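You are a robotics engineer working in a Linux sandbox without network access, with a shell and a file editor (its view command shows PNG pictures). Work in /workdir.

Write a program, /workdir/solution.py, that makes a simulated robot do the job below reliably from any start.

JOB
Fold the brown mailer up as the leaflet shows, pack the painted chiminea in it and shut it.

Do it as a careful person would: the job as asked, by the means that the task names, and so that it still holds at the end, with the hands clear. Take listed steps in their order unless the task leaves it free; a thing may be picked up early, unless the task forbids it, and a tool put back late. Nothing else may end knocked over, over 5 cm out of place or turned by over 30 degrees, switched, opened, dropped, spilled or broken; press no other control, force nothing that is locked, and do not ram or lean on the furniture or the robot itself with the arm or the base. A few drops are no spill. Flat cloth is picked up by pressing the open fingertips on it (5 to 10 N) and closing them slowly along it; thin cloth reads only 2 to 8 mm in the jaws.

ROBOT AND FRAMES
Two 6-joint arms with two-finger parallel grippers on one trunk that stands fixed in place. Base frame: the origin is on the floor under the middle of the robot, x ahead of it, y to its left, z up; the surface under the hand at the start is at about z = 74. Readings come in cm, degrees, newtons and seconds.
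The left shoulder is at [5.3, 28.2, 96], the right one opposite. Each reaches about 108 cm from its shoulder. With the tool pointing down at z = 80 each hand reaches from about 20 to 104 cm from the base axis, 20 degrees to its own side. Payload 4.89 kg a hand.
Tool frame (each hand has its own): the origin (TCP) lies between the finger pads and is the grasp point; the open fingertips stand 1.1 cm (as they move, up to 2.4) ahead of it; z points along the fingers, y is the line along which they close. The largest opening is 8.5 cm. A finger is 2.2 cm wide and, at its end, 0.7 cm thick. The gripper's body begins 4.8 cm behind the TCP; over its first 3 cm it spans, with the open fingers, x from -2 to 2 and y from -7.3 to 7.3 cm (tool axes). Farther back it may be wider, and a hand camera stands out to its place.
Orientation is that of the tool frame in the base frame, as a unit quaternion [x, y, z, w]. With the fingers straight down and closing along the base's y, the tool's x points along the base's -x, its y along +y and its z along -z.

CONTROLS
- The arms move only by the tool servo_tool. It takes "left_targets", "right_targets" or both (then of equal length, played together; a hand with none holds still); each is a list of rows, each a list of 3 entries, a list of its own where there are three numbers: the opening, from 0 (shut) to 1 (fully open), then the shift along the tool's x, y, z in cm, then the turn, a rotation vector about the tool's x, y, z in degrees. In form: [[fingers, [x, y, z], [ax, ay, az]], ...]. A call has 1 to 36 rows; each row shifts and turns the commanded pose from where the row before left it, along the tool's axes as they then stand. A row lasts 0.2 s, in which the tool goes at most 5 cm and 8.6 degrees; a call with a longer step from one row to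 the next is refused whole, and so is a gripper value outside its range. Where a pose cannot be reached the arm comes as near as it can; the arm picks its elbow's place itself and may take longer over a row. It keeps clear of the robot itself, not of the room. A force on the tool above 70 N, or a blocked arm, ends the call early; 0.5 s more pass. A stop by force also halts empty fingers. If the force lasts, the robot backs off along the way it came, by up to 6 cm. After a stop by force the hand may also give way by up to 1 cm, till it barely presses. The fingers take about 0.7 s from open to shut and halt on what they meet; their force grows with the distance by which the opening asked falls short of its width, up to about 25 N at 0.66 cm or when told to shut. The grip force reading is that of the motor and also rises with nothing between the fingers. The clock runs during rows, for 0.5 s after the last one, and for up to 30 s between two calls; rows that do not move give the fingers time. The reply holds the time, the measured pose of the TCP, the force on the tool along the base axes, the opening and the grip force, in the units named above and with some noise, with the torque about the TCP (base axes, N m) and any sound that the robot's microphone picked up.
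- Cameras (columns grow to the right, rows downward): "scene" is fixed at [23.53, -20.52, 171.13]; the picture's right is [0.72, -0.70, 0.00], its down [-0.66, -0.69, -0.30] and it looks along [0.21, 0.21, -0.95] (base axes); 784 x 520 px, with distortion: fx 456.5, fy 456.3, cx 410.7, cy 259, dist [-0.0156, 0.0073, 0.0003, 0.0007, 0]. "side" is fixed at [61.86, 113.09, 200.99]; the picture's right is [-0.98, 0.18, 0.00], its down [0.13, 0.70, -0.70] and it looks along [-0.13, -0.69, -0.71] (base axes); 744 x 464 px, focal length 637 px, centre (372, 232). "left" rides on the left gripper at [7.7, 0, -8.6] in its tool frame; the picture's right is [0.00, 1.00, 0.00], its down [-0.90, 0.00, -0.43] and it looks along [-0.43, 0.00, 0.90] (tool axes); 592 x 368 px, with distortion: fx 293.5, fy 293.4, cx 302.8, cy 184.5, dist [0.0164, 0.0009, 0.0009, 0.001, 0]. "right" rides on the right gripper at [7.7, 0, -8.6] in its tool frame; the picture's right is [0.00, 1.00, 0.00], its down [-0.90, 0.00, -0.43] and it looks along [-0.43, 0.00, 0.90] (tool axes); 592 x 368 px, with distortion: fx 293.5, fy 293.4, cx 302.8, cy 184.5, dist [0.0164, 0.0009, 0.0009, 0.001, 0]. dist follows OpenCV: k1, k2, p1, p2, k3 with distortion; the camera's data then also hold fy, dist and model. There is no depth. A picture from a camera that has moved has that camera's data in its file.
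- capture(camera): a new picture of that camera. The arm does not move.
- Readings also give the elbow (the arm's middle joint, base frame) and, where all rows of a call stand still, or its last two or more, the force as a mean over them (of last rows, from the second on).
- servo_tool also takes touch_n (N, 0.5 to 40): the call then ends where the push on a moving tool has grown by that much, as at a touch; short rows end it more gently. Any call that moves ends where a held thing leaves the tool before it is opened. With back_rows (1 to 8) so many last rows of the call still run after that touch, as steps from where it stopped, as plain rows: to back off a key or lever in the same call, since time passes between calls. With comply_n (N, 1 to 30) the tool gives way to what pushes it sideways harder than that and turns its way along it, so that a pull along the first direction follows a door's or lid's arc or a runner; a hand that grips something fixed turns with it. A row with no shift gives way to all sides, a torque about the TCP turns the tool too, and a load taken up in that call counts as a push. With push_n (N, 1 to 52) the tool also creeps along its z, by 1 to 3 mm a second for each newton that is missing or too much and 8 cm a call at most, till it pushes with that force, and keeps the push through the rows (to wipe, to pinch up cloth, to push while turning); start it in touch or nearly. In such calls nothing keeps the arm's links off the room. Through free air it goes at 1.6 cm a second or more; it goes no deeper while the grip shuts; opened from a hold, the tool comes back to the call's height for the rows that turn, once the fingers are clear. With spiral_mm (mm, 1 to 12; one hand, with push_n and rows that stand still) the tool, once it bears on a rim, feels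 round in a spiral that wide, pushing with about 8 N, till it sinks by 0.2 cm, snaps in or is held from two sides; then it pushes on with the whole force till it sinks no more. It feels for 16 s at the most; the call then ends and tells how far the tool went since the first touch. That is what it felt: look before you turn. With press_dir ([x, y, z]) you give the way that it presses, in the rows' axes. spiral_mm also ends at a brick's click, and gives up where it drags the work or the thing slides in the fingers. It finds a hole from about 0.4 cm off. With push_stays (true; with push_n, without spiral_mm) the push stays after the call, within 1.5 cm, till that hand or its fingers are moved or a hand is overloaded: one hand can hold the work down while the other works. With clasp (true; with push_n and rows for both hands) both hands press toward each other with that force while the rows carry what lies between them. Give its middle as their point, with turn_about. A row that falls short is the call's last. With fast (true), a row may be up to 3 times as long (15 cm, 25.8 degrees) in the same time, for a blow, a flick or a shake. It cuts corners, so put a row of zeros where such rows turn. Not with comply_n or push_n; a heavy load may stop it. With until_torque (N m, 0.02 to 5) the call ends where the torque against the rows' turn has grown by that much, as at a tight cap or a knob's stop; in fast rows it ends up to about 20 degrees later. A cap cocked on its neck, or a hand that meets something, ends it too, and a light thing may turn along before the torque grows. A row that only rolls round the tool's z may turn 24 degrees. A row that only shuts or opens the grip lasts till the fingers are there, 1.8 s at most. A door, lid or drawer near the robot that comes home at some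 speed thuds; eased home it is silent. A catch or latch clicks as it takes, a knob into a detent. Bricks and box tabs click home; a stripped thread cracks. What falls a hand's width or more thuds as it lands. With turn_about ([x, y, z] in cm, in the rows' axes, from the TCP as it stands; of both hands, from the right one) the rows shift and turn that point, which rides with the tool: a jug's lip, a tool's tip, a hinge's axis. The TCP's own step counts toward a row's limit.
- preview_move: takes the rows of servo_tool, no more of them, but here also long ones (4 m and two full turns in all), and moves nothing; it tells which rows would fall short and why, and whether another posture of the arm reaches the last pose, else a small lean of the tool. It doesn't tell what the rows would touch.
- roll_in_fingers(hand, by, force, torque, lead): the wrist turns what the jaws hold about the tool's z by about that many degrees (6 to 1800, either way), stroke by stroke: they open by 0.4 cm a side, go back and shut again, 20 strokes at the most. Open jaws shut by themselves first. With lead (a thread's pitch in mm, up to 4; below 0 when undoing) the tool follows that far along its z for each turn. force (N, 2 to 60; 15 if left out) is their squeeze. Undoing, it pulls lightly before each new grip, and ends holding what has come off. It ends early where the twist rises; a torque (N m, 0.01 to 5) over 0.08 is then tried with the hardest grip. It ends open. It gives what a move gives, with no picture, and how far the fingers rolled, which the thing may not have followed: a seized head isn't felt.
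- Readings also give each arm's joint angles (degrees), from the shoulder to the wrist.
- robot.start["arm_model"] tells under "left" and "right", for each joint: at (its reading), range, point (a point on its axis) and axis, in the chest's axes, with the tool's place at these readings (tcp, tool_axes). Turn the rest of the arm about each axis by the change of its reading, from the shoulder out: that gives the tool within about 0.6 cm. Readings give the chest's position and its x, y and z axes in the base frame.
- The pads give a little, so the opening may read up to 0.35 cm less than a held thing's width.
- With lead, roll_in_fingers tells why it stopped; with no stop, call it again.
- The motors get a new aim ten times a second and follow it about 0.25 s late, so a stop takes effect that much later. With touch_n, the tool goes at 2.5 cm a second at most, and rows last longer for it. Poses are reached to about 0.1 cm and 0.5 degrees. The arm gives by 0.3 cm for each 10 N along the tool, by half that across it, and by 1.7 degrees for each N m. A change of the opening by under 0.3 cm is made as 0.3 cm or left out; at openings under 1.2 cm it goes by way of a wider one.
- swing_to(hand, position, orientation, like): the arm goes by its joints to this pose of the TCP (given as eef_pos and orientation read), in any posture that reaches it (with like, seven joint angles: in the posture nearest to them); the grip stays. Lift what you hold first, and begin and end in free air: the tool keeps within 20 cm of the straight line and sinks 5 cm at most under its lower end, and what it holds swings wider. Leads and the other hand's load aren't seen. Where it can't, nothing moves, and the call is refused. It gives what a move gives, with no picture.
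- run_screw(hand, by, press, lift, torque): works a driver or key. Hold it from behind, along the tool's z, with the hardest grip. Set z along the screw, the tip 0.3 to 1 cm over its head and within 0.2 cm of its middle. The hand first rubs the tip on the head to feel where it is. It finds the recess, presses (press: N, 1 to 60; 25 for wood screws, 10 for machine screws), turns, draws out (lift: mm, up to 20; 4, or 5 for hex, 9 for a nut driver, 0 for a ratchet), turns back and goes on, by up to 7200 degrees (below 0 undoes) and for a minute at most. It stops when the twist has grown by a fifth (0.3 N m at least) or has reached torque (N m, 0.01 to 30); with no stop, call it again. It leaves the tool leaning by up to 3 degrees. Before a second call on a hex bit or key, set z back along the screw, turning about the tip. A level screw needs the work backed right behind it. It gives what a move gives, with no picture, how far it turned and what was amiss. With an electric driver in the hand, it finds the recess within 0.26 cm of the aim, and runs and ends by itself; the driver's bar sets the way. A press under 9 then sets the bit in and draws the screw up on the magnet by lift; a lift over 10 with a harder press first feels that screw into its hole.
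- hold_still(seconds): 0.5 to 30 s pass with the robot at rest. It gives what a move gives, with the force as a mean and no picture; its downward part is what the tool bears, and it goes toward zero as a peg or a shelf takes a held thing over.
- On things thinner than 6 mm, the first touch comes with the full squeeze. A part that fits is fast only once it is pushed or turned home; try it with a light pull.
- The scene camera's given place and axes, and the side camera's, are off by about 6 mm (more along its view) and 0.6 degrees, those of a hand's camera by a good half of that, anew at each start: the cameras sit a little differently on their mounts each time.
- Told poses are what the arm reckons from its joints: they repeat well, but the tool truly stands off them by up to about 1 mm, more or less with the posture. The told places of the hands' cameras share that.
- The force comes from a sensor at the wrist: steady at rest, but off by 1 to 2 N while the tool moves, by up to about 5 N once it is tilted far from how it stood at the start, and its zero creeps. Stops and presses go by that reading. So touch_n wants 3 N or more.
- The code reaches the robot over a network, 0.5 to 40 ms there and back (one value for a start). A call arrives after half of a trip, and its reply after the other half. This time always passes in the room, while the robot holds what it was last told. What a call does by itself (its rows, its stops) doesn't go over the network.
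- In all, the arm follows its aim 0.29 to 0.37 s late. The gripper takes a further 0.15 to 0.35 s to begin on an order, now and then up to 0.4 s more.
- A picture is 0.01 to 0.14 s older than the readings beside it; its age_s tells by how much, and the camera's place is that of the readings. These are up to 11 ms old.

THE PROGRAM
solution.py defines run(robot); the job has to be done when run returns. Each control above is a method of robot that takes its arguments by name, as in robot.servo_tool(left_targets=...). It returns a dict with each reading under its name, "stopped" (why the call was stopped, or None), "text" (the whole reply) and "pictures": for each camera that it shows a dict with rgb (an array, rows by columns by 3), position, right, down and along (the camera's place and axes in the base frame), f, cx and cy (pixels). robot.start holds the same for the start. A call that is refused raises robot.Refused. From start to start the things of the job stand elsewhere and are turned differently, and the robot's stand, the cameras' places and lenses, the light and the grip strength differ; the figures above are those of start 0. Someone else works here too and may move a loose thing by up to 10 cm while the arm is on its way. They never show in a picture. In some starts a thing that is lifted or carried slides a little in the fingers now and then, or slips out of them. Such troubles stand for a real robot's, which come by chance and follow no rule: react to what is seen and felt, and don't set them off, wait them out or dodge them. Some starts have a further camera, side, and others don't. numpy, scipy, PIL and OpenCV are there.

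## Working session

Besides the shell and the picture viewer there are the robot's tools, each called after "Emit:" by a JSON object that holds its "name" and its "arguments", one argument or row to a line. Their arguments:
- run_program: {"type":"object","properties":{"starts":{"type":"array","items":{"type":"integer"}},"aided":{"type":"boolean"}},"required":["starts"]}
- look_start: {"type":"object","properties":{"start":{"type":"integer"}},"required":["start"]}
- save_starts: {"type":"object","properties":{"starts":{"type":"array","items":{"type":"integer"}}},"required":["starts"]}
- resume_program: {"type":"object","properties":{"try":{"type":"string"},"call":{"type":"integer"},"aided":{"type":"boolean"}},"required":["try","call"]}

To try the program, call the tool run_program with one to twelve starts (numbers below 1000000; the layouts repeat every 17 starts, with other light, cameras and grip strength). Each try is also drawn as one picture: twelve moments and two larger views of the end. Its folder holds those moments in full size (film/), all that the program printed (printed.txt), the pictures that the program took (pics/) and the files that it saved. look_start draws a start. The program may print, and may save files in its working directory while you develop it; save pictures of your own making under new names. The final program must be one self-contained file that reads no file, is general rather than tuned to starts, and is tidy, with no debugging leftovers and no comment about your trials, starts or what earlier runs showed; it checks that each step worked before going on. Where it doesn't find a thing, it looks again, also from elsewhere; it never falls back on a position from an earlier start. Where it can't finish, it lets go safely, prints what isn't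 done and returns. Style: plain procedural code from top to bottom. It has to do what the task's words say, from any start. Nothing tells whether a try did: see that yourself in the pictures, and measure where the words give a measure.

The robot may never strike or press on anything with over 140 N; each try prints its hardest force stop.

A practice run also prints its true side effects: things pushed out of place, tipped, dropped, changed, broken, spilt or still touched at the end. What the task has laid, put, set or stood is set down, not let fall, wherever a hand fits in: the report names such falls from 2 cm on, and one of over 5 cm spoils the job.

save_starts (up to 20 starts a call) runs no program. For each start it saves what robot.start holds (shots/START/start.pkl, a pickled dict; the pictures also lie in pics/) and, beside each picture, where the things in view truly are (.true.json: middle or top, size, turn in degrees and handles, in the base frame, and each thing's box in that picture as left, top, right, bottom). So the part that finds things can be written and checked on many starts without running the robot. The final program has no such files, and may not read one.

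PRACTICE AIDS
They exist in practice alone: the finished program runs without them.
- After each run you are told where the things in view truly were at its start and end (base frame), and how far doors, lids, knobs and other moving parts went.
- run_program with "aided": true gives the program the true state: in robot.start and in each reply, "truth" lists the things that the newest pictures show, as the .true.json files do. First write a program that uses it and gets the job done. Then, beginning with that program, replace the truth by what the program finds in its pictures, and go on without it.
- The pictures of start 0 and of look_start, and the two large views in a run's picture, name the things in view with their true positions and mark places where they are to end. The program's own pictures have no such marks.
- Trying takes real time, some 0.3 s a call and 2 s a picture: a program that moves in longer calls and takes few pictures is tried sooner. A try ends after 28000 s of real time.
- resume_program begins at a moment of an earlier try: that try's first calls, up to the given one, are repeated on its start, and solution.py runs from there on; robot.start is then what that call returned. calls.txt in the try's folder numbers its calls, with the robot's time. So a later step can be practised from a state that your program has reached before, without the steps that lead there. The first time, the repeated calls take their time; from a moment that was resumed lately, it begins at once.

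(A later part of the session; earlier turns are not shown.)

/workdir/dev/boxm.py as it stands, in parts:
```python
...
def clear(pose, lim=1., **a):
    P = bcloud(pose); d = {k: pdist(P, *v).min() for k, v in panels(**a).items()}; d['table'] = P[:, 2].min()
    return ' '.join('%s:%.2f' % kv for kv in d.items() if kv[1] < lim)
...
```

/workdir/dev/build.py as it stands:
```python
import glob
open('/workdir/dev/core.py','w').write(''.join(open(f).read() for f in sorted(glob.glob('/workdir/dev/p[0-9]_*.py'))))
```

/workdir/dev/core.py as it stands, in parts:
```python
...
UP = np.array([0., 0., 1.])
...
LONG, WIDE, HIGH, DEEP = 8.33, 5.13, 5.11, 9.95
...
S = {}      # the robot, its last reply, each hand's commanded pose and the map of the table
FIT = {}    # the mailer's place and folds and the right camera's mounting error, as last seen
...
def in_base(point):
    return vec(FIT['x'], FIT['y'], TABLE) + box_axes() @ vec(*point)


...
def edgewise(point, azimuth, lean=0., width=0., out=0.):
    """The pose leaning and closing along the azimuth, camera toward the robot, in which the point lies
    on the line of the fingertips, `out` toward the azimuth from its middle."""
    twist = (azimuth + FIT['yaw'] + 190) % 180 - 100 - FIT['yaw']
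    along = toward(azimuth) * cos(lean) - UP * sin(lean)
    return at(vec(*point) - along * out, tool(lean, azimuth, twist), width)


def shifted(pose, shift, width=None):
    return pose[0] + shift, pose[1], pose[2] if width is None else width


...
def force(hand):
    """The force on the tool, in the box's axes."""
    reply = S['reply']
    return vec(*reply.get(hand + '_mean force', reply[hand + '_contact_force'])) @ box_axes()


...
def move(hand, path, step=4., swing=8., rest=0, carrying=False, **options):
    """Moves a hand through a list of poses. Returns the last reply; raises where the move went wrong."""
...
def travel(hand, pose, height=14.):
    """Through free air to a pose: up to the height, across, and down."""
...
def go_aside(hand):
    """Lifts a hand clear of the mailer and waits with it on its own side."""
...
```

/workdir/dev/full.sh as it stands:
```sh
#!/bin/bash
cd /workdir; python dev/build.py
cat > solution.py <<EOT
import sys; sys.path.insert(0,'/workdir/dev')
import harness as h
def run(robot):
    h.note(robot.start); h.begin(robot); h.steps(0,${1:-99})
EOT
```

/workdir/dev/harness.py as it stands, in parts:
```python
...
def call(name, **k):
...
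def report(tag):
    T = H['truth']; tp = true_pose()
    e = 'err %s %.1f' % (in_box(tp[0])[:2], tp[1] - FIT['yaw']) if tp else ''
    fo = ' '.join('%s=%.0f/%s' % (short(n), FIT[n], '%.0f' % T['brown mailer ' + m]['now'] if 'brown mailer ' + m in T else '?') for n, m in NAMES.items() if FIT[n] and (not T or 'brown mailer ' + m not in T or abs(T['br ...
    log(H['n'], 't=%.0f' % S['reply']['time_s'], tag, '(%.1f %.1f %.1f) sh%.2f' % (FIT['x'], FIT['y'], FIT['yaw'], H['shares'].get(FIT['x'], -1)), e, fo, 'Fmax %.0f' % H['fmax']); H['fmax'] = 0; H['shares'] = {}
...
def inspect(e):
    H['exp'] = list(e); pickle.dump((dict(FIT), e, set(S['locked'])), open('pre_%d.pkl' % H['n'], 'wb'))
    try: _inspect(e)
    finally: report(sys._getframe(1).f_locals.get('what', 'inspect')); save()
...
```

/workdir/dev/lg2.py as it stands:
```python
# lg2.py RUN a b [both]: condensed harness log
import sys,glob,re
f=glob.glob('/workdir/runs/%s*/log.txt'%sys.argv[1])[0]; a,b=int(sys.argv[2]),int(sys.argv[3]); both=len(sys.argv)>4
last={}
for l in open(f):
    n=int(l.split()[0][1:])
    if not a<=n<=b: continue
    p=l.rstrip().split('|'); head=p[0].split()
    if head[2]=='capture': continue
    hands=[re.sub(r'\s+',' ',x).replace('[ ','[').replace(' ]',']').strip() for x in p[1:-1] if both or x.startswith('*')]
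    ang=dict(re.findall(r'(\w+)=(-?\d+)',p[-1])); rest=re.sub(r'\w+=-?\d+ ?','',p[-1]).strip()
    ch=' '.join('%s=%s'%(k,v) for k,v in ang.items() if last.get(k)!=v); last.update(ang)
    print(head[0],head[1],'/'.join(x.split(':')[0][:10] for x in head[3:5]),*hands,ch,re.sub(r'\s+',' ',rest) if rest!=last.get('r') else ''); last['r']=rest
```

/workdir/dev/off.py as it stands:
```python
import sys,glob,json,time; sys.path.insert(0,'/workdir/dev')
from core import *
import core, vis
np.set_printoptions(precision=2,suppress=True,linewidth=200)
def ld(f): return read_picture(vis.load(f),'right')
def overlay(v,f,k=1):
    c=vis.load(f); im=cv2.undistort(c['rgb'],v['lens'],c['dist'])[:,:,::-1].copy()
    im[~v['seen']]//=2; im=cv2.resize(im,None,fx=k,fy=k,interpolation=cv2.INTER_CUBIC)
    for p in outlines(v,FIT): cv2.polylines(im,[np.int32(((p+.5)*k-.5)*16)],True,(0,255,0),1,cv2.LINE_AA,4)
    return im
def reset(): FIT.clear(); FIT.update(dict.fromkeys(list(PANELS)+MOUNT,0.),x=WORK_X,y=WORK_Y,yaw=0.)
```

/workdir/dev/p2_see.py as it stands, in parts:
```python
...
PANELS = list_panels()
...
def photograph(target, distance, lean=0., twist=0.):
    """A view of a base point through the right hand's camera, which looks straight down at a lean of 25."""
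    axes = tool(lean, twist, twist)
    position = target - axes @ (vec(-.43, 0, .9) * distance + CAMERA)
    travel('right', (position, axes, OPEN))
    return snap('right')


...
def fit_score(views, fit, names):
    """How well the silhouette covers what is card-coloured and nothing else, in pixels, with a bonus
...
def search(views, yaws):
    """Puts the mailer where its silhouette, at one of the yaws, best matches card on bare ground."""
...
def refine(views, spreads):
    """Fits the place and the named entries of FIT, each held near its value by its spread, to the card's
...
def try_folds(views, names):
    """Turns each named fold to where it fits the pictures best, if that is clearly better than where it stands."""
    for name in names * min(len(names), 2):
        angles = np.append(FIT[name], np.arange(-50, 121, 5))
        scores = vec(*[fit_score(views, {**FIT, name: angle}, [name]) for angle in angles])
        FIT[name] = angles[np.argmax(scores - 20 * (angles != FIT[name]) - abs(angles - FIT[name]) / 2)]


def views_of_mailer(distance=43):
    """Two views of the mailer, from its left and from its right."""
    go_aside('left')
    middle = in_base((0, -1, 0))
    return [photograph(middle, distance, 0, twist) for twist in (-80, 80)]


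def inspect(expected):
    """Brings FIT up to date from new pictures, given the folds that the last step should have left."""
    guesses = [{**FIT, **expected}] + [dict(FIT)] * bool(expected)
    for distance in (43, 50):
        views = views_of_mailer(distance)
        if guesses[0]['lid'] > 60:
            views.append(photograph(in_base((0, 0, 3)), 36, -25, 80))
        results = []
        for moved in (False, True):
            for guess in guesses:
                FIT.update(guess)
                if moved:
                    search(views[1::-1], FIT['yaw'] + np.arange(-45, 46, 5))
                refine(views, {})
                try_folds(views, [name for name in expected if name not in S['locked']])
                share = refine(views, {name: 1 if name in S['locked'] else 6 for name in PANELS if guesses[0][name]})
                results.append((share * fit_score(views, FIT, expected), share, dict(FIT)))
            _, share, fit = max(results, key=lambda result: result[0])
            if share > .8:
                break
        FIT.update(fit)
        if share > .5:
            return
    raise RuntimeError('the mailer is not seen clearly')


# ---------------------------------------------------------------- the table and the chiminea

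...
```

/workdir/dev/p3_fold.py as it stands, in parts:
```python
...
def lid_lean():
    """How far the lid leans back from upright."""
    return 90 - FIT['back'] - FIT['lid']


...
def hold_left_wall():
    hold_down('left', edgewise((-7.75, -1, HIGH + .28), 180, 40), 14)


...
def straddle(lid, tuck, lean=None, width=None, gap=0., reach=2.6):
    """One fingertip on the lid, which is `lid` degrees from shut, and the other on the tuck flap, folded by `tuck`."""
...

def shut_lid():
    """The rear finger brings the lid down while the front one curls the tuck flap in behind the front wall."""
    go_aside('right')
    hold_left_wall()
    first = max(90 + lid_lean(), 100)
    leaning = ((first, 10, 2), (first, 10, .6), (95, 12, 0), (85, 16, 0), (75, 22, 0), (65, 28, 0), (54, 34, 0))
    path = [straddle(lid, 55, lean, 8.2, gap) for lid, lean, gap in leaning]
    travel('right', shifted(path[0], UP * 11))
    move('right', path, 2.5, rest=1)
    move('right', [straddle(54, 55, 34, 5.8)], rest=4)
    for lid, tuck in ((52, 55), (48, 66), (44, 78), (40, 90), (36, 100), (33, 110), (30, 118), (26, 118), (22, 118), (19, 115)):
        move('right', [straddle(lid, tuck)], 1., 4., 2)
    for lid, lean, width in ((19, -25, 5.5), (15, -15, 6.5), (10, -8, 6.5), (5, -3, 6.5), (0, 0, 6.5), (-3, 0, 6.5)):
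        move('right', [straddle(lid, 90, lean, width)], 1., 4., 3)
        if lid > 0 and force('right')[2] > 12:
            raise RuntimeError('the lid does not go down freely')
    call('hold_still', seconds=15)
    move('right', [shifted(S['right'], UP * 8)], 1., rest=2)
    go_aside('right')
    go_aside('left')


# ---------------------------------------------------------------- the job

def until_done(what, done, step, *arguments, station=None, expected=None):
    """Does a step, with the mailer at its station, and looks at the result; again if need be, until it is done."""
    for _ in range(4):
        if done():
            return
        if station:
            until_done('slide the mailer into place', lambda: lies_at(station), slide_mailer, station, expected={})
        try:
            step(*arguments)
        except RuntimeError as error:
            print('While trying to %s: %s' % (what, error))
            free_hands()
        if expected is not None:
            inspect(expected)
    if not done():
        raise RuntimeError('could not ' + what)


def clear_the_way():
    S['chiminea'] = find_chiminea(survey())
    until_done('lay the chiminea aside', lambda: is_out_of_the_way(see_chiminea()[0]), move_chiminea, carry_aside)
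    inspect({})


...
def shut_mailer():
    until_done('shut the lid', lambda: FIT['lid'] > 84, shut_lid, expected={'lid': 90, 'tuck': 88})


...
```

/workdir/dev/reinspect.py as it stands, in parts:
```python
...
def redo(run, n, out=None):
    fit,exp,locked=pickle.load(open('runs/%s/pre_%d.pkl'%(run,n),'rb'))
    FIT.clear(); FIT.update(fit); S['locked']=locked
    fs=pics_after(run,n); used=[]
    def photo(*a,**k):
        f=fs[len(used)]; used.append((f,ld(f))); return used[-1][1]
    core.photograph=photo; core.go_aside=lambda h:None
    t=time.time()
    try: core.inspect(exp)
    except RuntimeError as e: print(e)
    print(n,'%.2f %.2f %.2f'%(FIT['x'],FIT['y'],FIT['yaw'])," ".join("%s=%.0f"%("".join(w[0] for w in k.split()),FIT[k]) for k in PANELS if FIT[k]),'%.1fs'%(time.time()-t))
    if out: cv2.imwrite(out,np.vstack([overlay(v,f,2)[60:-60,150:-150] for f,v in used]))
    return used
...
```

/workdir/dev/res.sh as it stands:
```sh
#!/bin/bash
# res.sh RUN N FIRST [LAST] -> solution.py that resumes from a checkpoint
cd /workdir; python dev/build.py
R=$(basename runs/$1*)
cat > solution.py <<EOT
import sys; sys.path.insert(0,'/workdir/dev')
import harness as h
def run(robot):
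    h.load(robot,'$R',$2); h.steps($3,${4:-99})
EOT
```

View /tmp/a.png

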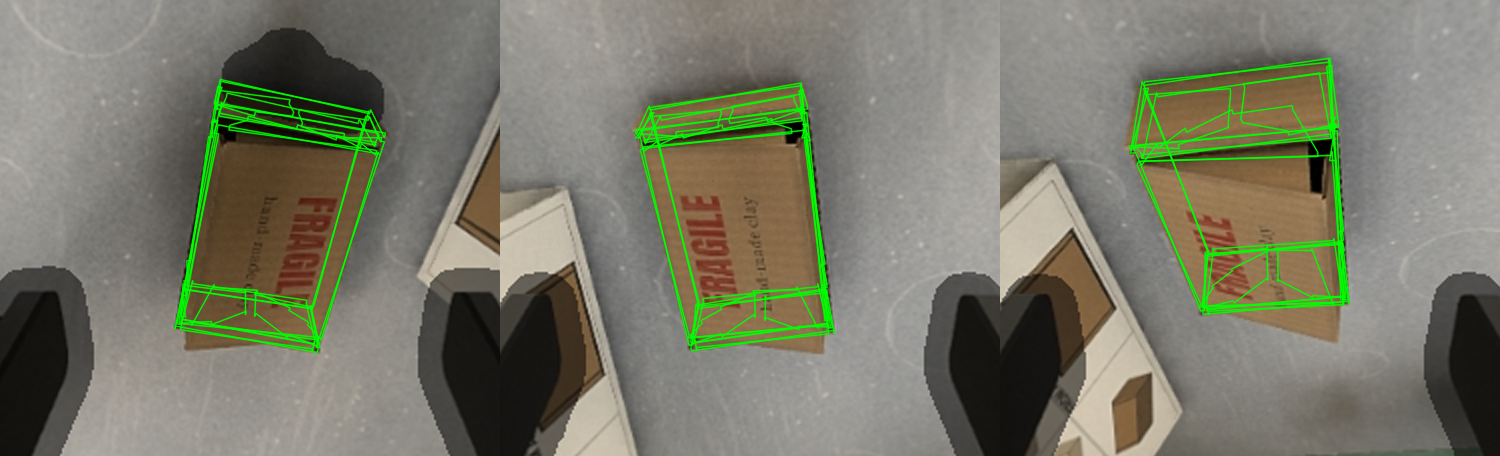

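```bash
cd /workdir && python - <<'EOF'
import re
p='dev/p2_see.py'; s=open(p).read()
old=s[s.index('def inspect(expected):'):s.index('# ---------------------------------------------------------------- the table and the chiminea')]
new='''def inspect(outcomes):
    """Brings FIT up to date from new pictures, given the folds that the last step may have left."""
    guesses = [{**FIT, **outcome} for outcome in [*outcomes, {}]]
    names = [name for name in PANELS if any(name in outcome for outcome in outcomes) and name not in S['locked']]
    loose = {name: 1 if name in S['locked'] else 6 for name in PANELS if guesses[0][name]}
    for distance in (43, 50):
        views = views_of_mailer(distance)
        if guesses[0]['lid'] > 60:
            views.append(photograph(in_base((0, 0, 4)), 36, -40, 80))
        results = []
        for moved in (False, True):
            for guess in guesses:
                FIT.update(guess)
                if moved:
                    search(views[1::-1], FIT['yaw'] + np.arange(-45, 46, 5))
                refine(views, {})
                try_folds(views, names)
                share = refine(views, loose)
                results.append((share * fit_score(views, FIT, names), share, dict(FIT)))
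            _, share, fit = max(results, key=lambda result: result[0])
            if share > .8:
                break
        FIT.update(fit)
        if share > .5:
            return
    raise RuntimeError('the mailer is not seen clearly')


'''
open(p,'w').write(s.replace(old,new))
p='dev/p3_fold.py'; s=open(p).read()
s=s.replace("edgewise((-7.75, -1, HIGH + .28), 180, 40)","edgewise((-7.9, -1, HIGH + .28), 180, 40)")
old=s[s.index('def shut_lid'):s.index('# ---------------------------------------------------------------- the job')]
new='''def bring_lid_down():
    """The rear finger brings the lid down while the front one curls the tuck flap in behind the front wall."""
    hold_left_wall()
    first = max(90 + lid_lean(), 100)
    leaning = ((first, 10, 2), (first, 10, .6), (95, 12, 0), (85, 16, 0), (75, 22, 0), (65, 28, 0), (54, 34, 0))
    path = [straddle(lid, 55, lean, 8.2, gap) for lid, lean, gap in leaning]
    travel('right', shifted(path[0], UP * 11))
    move('right', path, 2.5, rest=1)
    move('right', [straddle(54, 55, 34, 5.8)], rest=4)
    curl = ((52, 55), (48, 66), (44, 78), (40, 90), (36, 100), (33, 110), (30, 118), (26, 118), (22, 118), (19, 115))
    for lid, tuck in curl:
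        move('right', [straddle(lid, tuck)], 1., 4., 2)
    move('right', [straddle(19, 90, -25, 5.5)], 1., 4., 3)
    go_aside('left')


def shut_lid():
    go_aside('right')
    if FIT['lid'] < 62:
        bring_lid_down()
    else:
        travel('right', straddle(35, 90, -15, 6.5))
    for lid, lean in ((15, -15), (10, -8), (5, -3), (0, 0), (-3, 0)):
        move('right', [straddle(lid, 90, lean, 6.5)], 1., 4., 3)
        if lid > 0 and force('right')[2] > 12:
            raise RuntimeError('the lid does not go down freely')
    call('hold_still', seconds=15)
    move('right', [shifted(S['right'], UP * 8)], 1., rest=2)


'''
s=s.replace(old,new)
s=s.replace("station=None, expected=None):","station=None, outcomes=None):").replace("""        if expected is not None:
            inspect(expected)""","""        if outcomes is not None:
            inspect(outcomes)""")
s=s.replace("expected={})","outcomes=[])").replace("inspect({})","inspect([])")
s=s.replace("expected={'lid': 90, 'tuck': 88})","\n               outcomes=[{'lid': 90, 'tuck': 88}, {'lid': 72, 'tuck': 102}, {'lid': 45, 'tuck': 60}])").replace("shut_lid, \n","shut_lid,\n")
s=re.sub(r"expected=(\{.*\}|rolled_in\(hand\))\)",r"outcomes=[\1])",s)
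open(p,'w').write(s)
p='dev/harness.py'; s=open(p).read()
s=s.replace("H['exp'] = list(e);","H['exp'] = [k for o in e for k in o];")
s=s.replace("if FIT[n] and (not T or","if FIT[n] and not ('ear' in n and n.split()[0] + ' inner' in S['locked']) and (not T or")
open(p,'w').write(s)
p='dev/reinspect.py'; s=open(p).read()
s=s.replace("    FIT.clear()","    if isinstance(exp,dict): exp=[exp] if exp else []\n    if exp and exp[0].get('lid')==90 and len(exp)==1: exp+=[{'lid': 72, 'tuck': 102}, {'lid': 45, 'tuck': 60}]\n    FIT.clear()")
open(p,'w').write(s)
EOF
python dev/build.py; grep -n "outcomes" dev/p3_fold.py; python dev/reinspect.py 069 414; dev/res.sh 069 388 6
```

```text
466:def until_done(what, done, step, *arguments, station=None, outcomes=None):
472:            until_done('slide the mailer into place', lambda: lies_at(station), slide_mailer, station, outcomes=[])
478:        if outcomes is not None:
479:            inspect(outcomes)
492:               outcomes=[{'front': 95, 'left front ear': -45, 'right front ear': -45}])
494:               outcomes=[{'back': 95, 'lid': -20, 'tuck': 5, 'left back ear': -45, 'right back ear': -45}])
501:            until_done('fold the ' + name, lambda: FIT[name] > 60, fold_ear, side, end, station=station, outcomes=[{name: 92}])
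507:                   station=WORK_X, outcomes=[rolled_in(hand)])
511:    until_done('pack the chiminea', is_packed, move_chiminea, carry_into_mailer, outcomes=[])
517:                   outcomes=[{'lid': -15, hand + ' wing': 93}])
518:    until_done('fold the tuck flap', lambda: FIT['tuck'] > 35, fold_tuck_flap, outcomes=[{'lid': -15, 'tuck': 54}])
523:               outcomes=[{'lid': 90, 'tuck': 88}, {'lid': 72, 'tuck': 102}, {'lid': 45, 'tuck': 60}])
414 47.01 10.15 -91.15 f=92 b=90 l=70 t=105 rfe=96 rbe=97 rw=98 ro=90 rt=91 ri=88 lfe=90 lbe=96 lw=97 lo=90 lt=91 li=88 3.6s
```

Emit:
{"name": "resume_program", "arguments": {
  "try": "069_start33",
  "call": 388,
  "aided": true
}}

```text
start 33: the program ran to its end; ended at 1044 s after 37 calls; force stops 0; side effects: none; picture: runs/070_start33/film.png
truly, at the start (base frame, cm): brown mailer middle [30.9, 16.0, 74.1], turned -79.0 degrees; painted chiminea middle [38.6, -10.2, 75.3], turned -70.0 degrees; brown mailer inside top [31.3, 16.1, 74.3], turned -79.0 degrees; mailer leaflet middle [70.3, 26.6, 87.3], turned -94.0 degrees; brown mailer left lid wing middle [44.3, 27.7, 74.1], turned to 0.0 degrees (shut 90.0, open 0.0); brown mailer tuck flap middle [52.9, 20.2, 74.1], turned to -0.0 degrees (shut 90.0, open 0.0); brown mailer left back ear middle [36.4, 27.5, 74.1], turned to 0.0 degrees (shut 90.0, open 0.0); brown mailer right lid wing middle [47.6, 10.0, 74.1], turned to 0.0 degrees (shut 90.0, open 0.0); brown mailer lid middle [45.9, 18.8, 74.1], turned to -0.0 degrees (shut 90.0, open 0.0); brown mailer right back ear middle [40.2, 7.4, 74.1], turned to 0.0 degrees (shut 90.0, open 0.0); brown mailer right inner wall middle [33.9, -0.3, 74.1], turned to 0.0 degrees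 (shut 90.0, open 0.0); brown mailer left inner wall middle [27.8, 32.3, 74.1], turned to -0.0 degrees (shut 90.0, open 0.0); brown mailer right wall top middle [33.4, 2.5, 74.1], turned to -0.0 degrees (shut 90.0, open 0.0); brown mailer left wall top middle [28.3, 29.6, 74.1], turned to -0.0 degrees (shut 90.0, open 0.0); brown mailer back wall middle [38.5, 17.5, 74.1], turned to -0.0 degrees (shut 90.0, open 0.0); brown mailer left outer wall middle [28.9, 26.7, 74.1], turned to -0.0 degrees (shut 90.0, open 0.0)
truly, at the end (base frame, cm): brown mailer middle [46.7, 10.0, 74.1], turned -91.0 degrees; painted chiminea middle [45.6, 9.8, 75.6], turned 0.0 degrees; brown mailer right wall top middle [46.5, 2.0, 79.3], turned to 89.4 degrees (shut 90.0, open 0.0); brown mailer right outer wall middle [46.5, 1.7, 76.7], turned to 89.4 degrees (shut 90.0, open 0.0); brown mailer right inner wall middle [46.5, 2.4, 76.8], turned to 89.8 degrees (shut 90.0, open 0.0); brown mailer right lid wing middle [46.6, 2.9, 77.2], turned to 92.5 degrees (shut 90.0, open 0.0); cap block middle [30.0, -38.0, 75.5], turned -90.0 degrees; idle roller middle [41.1, -43.5, 76.2], turned -179.0 degrees; drive roller middle [48.1, -44.5, 76.2], turned 179.0 degrees; roller rest middle [44.5, -43.5, 74.6], turned -90.0 degrees; brown mailer left wall top middle [46.9, 18.0, 79.3], turned to 90.0 degrees (shut 90.0, open 0.0); spacer block middle [30.0, -44.0, 75.8], turned -90.0 degrees; brown mailer left outer wall middle [46.9, 18.4, 76.7], turned to 89.4 degrees (shut 90.0, open 0.0); brown mailer left front ear middle [43.9, 18.1, 76.6], turned to 89.4 degrees (shut 90.0, open 0.0); brown mailer left inner wall middle [46.9, 17.7, 76.8], turned to 89.2 degrees (shut 90.0, open 0.0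); brown mailer lid middle [46.7, 10.0, 79.0], turned to 91.5 degrees (shut 90.0, open 0.0)
truly, parts that move: brown mailer left lid wing turns from 90 (shut) to 0 (open) degrees: 0 at the start, 0 to 169 on the way, 95.1 at the end; brown mailer tuck flap turns from 90 (shut) to 0 (open) degrees: -0 at the start, -0.2 to 115.4 on the way, 88 at the end; brown mailer left back ear turns from 90 (shut) to 0 (open) degrees: 0 at the start, 0 to 94.8 on the way, 89.4 at the end; brown mailer right lid wing turns from 90 (shut) to 0 (open) degrees: 0 at the start, -1 to 164 on the way, 92.5 at the end; brown mailer lid turns from 90 (shut) to 0 (open) degrees: -0 at the start, -22.1 to 91.5 on the way, 91.5 at the end; brown mailer right back ear turns from 90 (shut) to 0 (open) degrees: 0 at the start, 0 to 96.3 on the way, 89.4 at the end; brown mailer right inner wall turns from 90 (shut) to 0 (open) degrees: 0 at the start, 0 to 132.8 on the way, 89.8 at the end; brown mailer left inner wall turns from 90 (shut) to 0 (open) degrees: -0 at the start, -0 to 135 on the way, 89.2 at the end
```

```bash
cd /workdir && cat runs/070_start33/dev.txt | cut -c1-220; python dev/lg2.py 070 392 425; dev/full.sh
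```

```text
   #401 ['bring_lid_down:1007', 'shut_lid:1015'] stopped in row 4 (right hand): the held thing left the tool; the commanded pose is now the measured one
422 t=1033 shut the lid (46.8 10.1 -91.1) sh0.97 err [ 0.05 -0.11] 0.1 F=91/89 B=90/91 L=87/92 T=87/88 Rw=97/92 Fmax 15
#392 t=960 feel_for/hold_down *l [-7.92 -1.02 5.63] F[2.2 1.9 1.7] w0.00 F=90 B=90 L=-13 T=53 Lfe=89 Lbe=89 Lw=95 Lo=89 Lt=90 Li=89 Rw=92 Rt=90 Ri=90 box [-0.1 -0.1] 0 t0 stopped in row 9 (left hand): the force on the too
#393 t=962 hold_down/hold_left_ *l [-7.89 -1.03 5.54] F[3. -0.1 11.7] w0.00  box [-0.1 -0.1] 0 t0
#394 t=966 travel/bring_lid_ *r [-0.01 4.71 22.71] F[-0.1 -1.4 0.4] w8.19  
#395 t=969 bring_lid_/shut_lid *r [-0.01 -1.9 13.] F[-1.6 -0.1 1.9] w8.22 B=92 L=32 Lo=90 
#396 t=971 bring_lid_/shut_lid *r [0.01 -0.88 12.25] F[-0.2 0. 0.4] w5.88 T=54 Lo=89 box [ 0. -0.2] -1 t0
#397 t=972 bring_lid_/shut_lid *r [-0. -1.19 11.86] F[-0.8 -0.7 1.5] w5.53 L=34 T=59 
#398 t=974 bring_lid_/shut_lid *r [0.01 -1.58 11.19] F[-0.1 -1.5 2.] w5.25 L=39 T=68 
#399 t=976 bring_lid_/shut_lid *r [-0.02 -1.9 10.47] F[-0.9 -2.4 3.2] w5.00 L=43 T=77 
#400 t=977 bring_lid_/shut_lid *r [0.03 -2.07 9.8] F[0.1 -2.3 3.6] w4.65 L=47 T=88 
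#401 t=980 bring_lid_/shut_lid *r [0.03 -2.2 9.21] F[0.5 -3.4 4.7] w4.13 B=91 L=51 T=98 box [ 0. -0.2] -1 t0 stopped in row 4 (right hand): the held thing left
#402 t=981 bring_lid_/shut_lid *r [0.03 -2.1 9.02] F[1.8 -3.9 4.5] w4.13 L=52 T=101 box [ 0. -0.1] -1 t0
#403 t=982 bring_lid_/shut_lid *r [-0. -2.05 8.52] F[0.6 -4. 4.4] w3.81 B=90 L=56 T=110 
#404 t=984 bring_lid_/shut_lid *r [0.02 -2.06 8.14] F[0.6 -3.7 4.5] w3.57 L=58 T=115 box [ 0. -0.1] 0 t0
#405 t=985 bring_lid_/shut_lid *r [0.01 -2.22 7.61] F[2.1 -1.8 4.4] w3.60 L=62 Rfe=89 
#406 t=986 bring_lid_/shut_lid *r [-0.04 -2.39 7.05] F[3.4 -1.7 5.1] w3.64 L=66 
#407 t=988 bring_lid_/shut_lid *r [-0.03 -2.5 6.71] F[1. -0.9 4.9] w3.67 L=69 T=114 
#408 t=989 bring_lid_/shut_lid *r [0.01 -3.31 6.3] F[1.5 1.7 3.8] w5.60 L=68 T=102 
#409 t=992 go_aside/bring_lid_ *l [-35.73 -5.69 21.42] F[0.4 0.8 -0.3] w0.00 F=89 B=91 Ro=89 Rt=89 box [ 0. -0.2] 0 t0
#410 t=994 shut_lid/until_done *r [0.02 -4.1 6.21] F[-0. 0.5 4.3] w6.61 L=71 box [ 0. -0.3] 0 t0
#411 t=996 shut_lid/until_done *r [0.01 -4.34 6.02] F[0.6 -0.9 4.3] w6.61 L=78 T=99 
#412 t=997 shut_lid/until_done *r [0.02 -4.41 5.74] F[0.8 -1.6 4.1] w6.54 L=83 T=96 
#413 t=999 shut_lid/until_done *r [-0.01 -4.44 5.43] F[0.3 -1.7 3.7] w6.54 L=88 T=91 
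#414 t=1000 shut_lid/until_done *r [0. -4.46 5.07] F[0.3 -1. 5.] w6.61 L=92 T=88 
#415 t=1016 until_done/shut_maile  
#416 t=1018 shut_lid/until_done *r [0.02 -4.51 12.93] F[0.4 -1.2 0.7] w6.54  
#417 t=1025 travel/photograph *r [-10.58 -3.05 28.87] F[0.4 -1. 1.1] w8.50  
#419 t=1030 travel/photograph *r [10.67 -2.69 29.06] F[0.3 -1.1 0.9] w8.50 Rbe=89 
#421 t=1033 travel/photograph *r [20.35 -3.17 16.47] F[1.2 -0.8 1.8] w8.50  
#423 t=1038 set_grip/free_hands *r [20.36 -2.99 16.47] F[1.1 -0.8 1.5] w8.50  box [ 0.1 -0.1] 0 t0
#424 t=1040 free_hands/steps *r [23.56 -3.5 22.17] F[0.5 -1.3 1.3] w8.50  
#425 t=1044 go_aside/free_hands *r [30.03 -4.14 22.85] F[-0. -1.5 1.2] w8.50  
```

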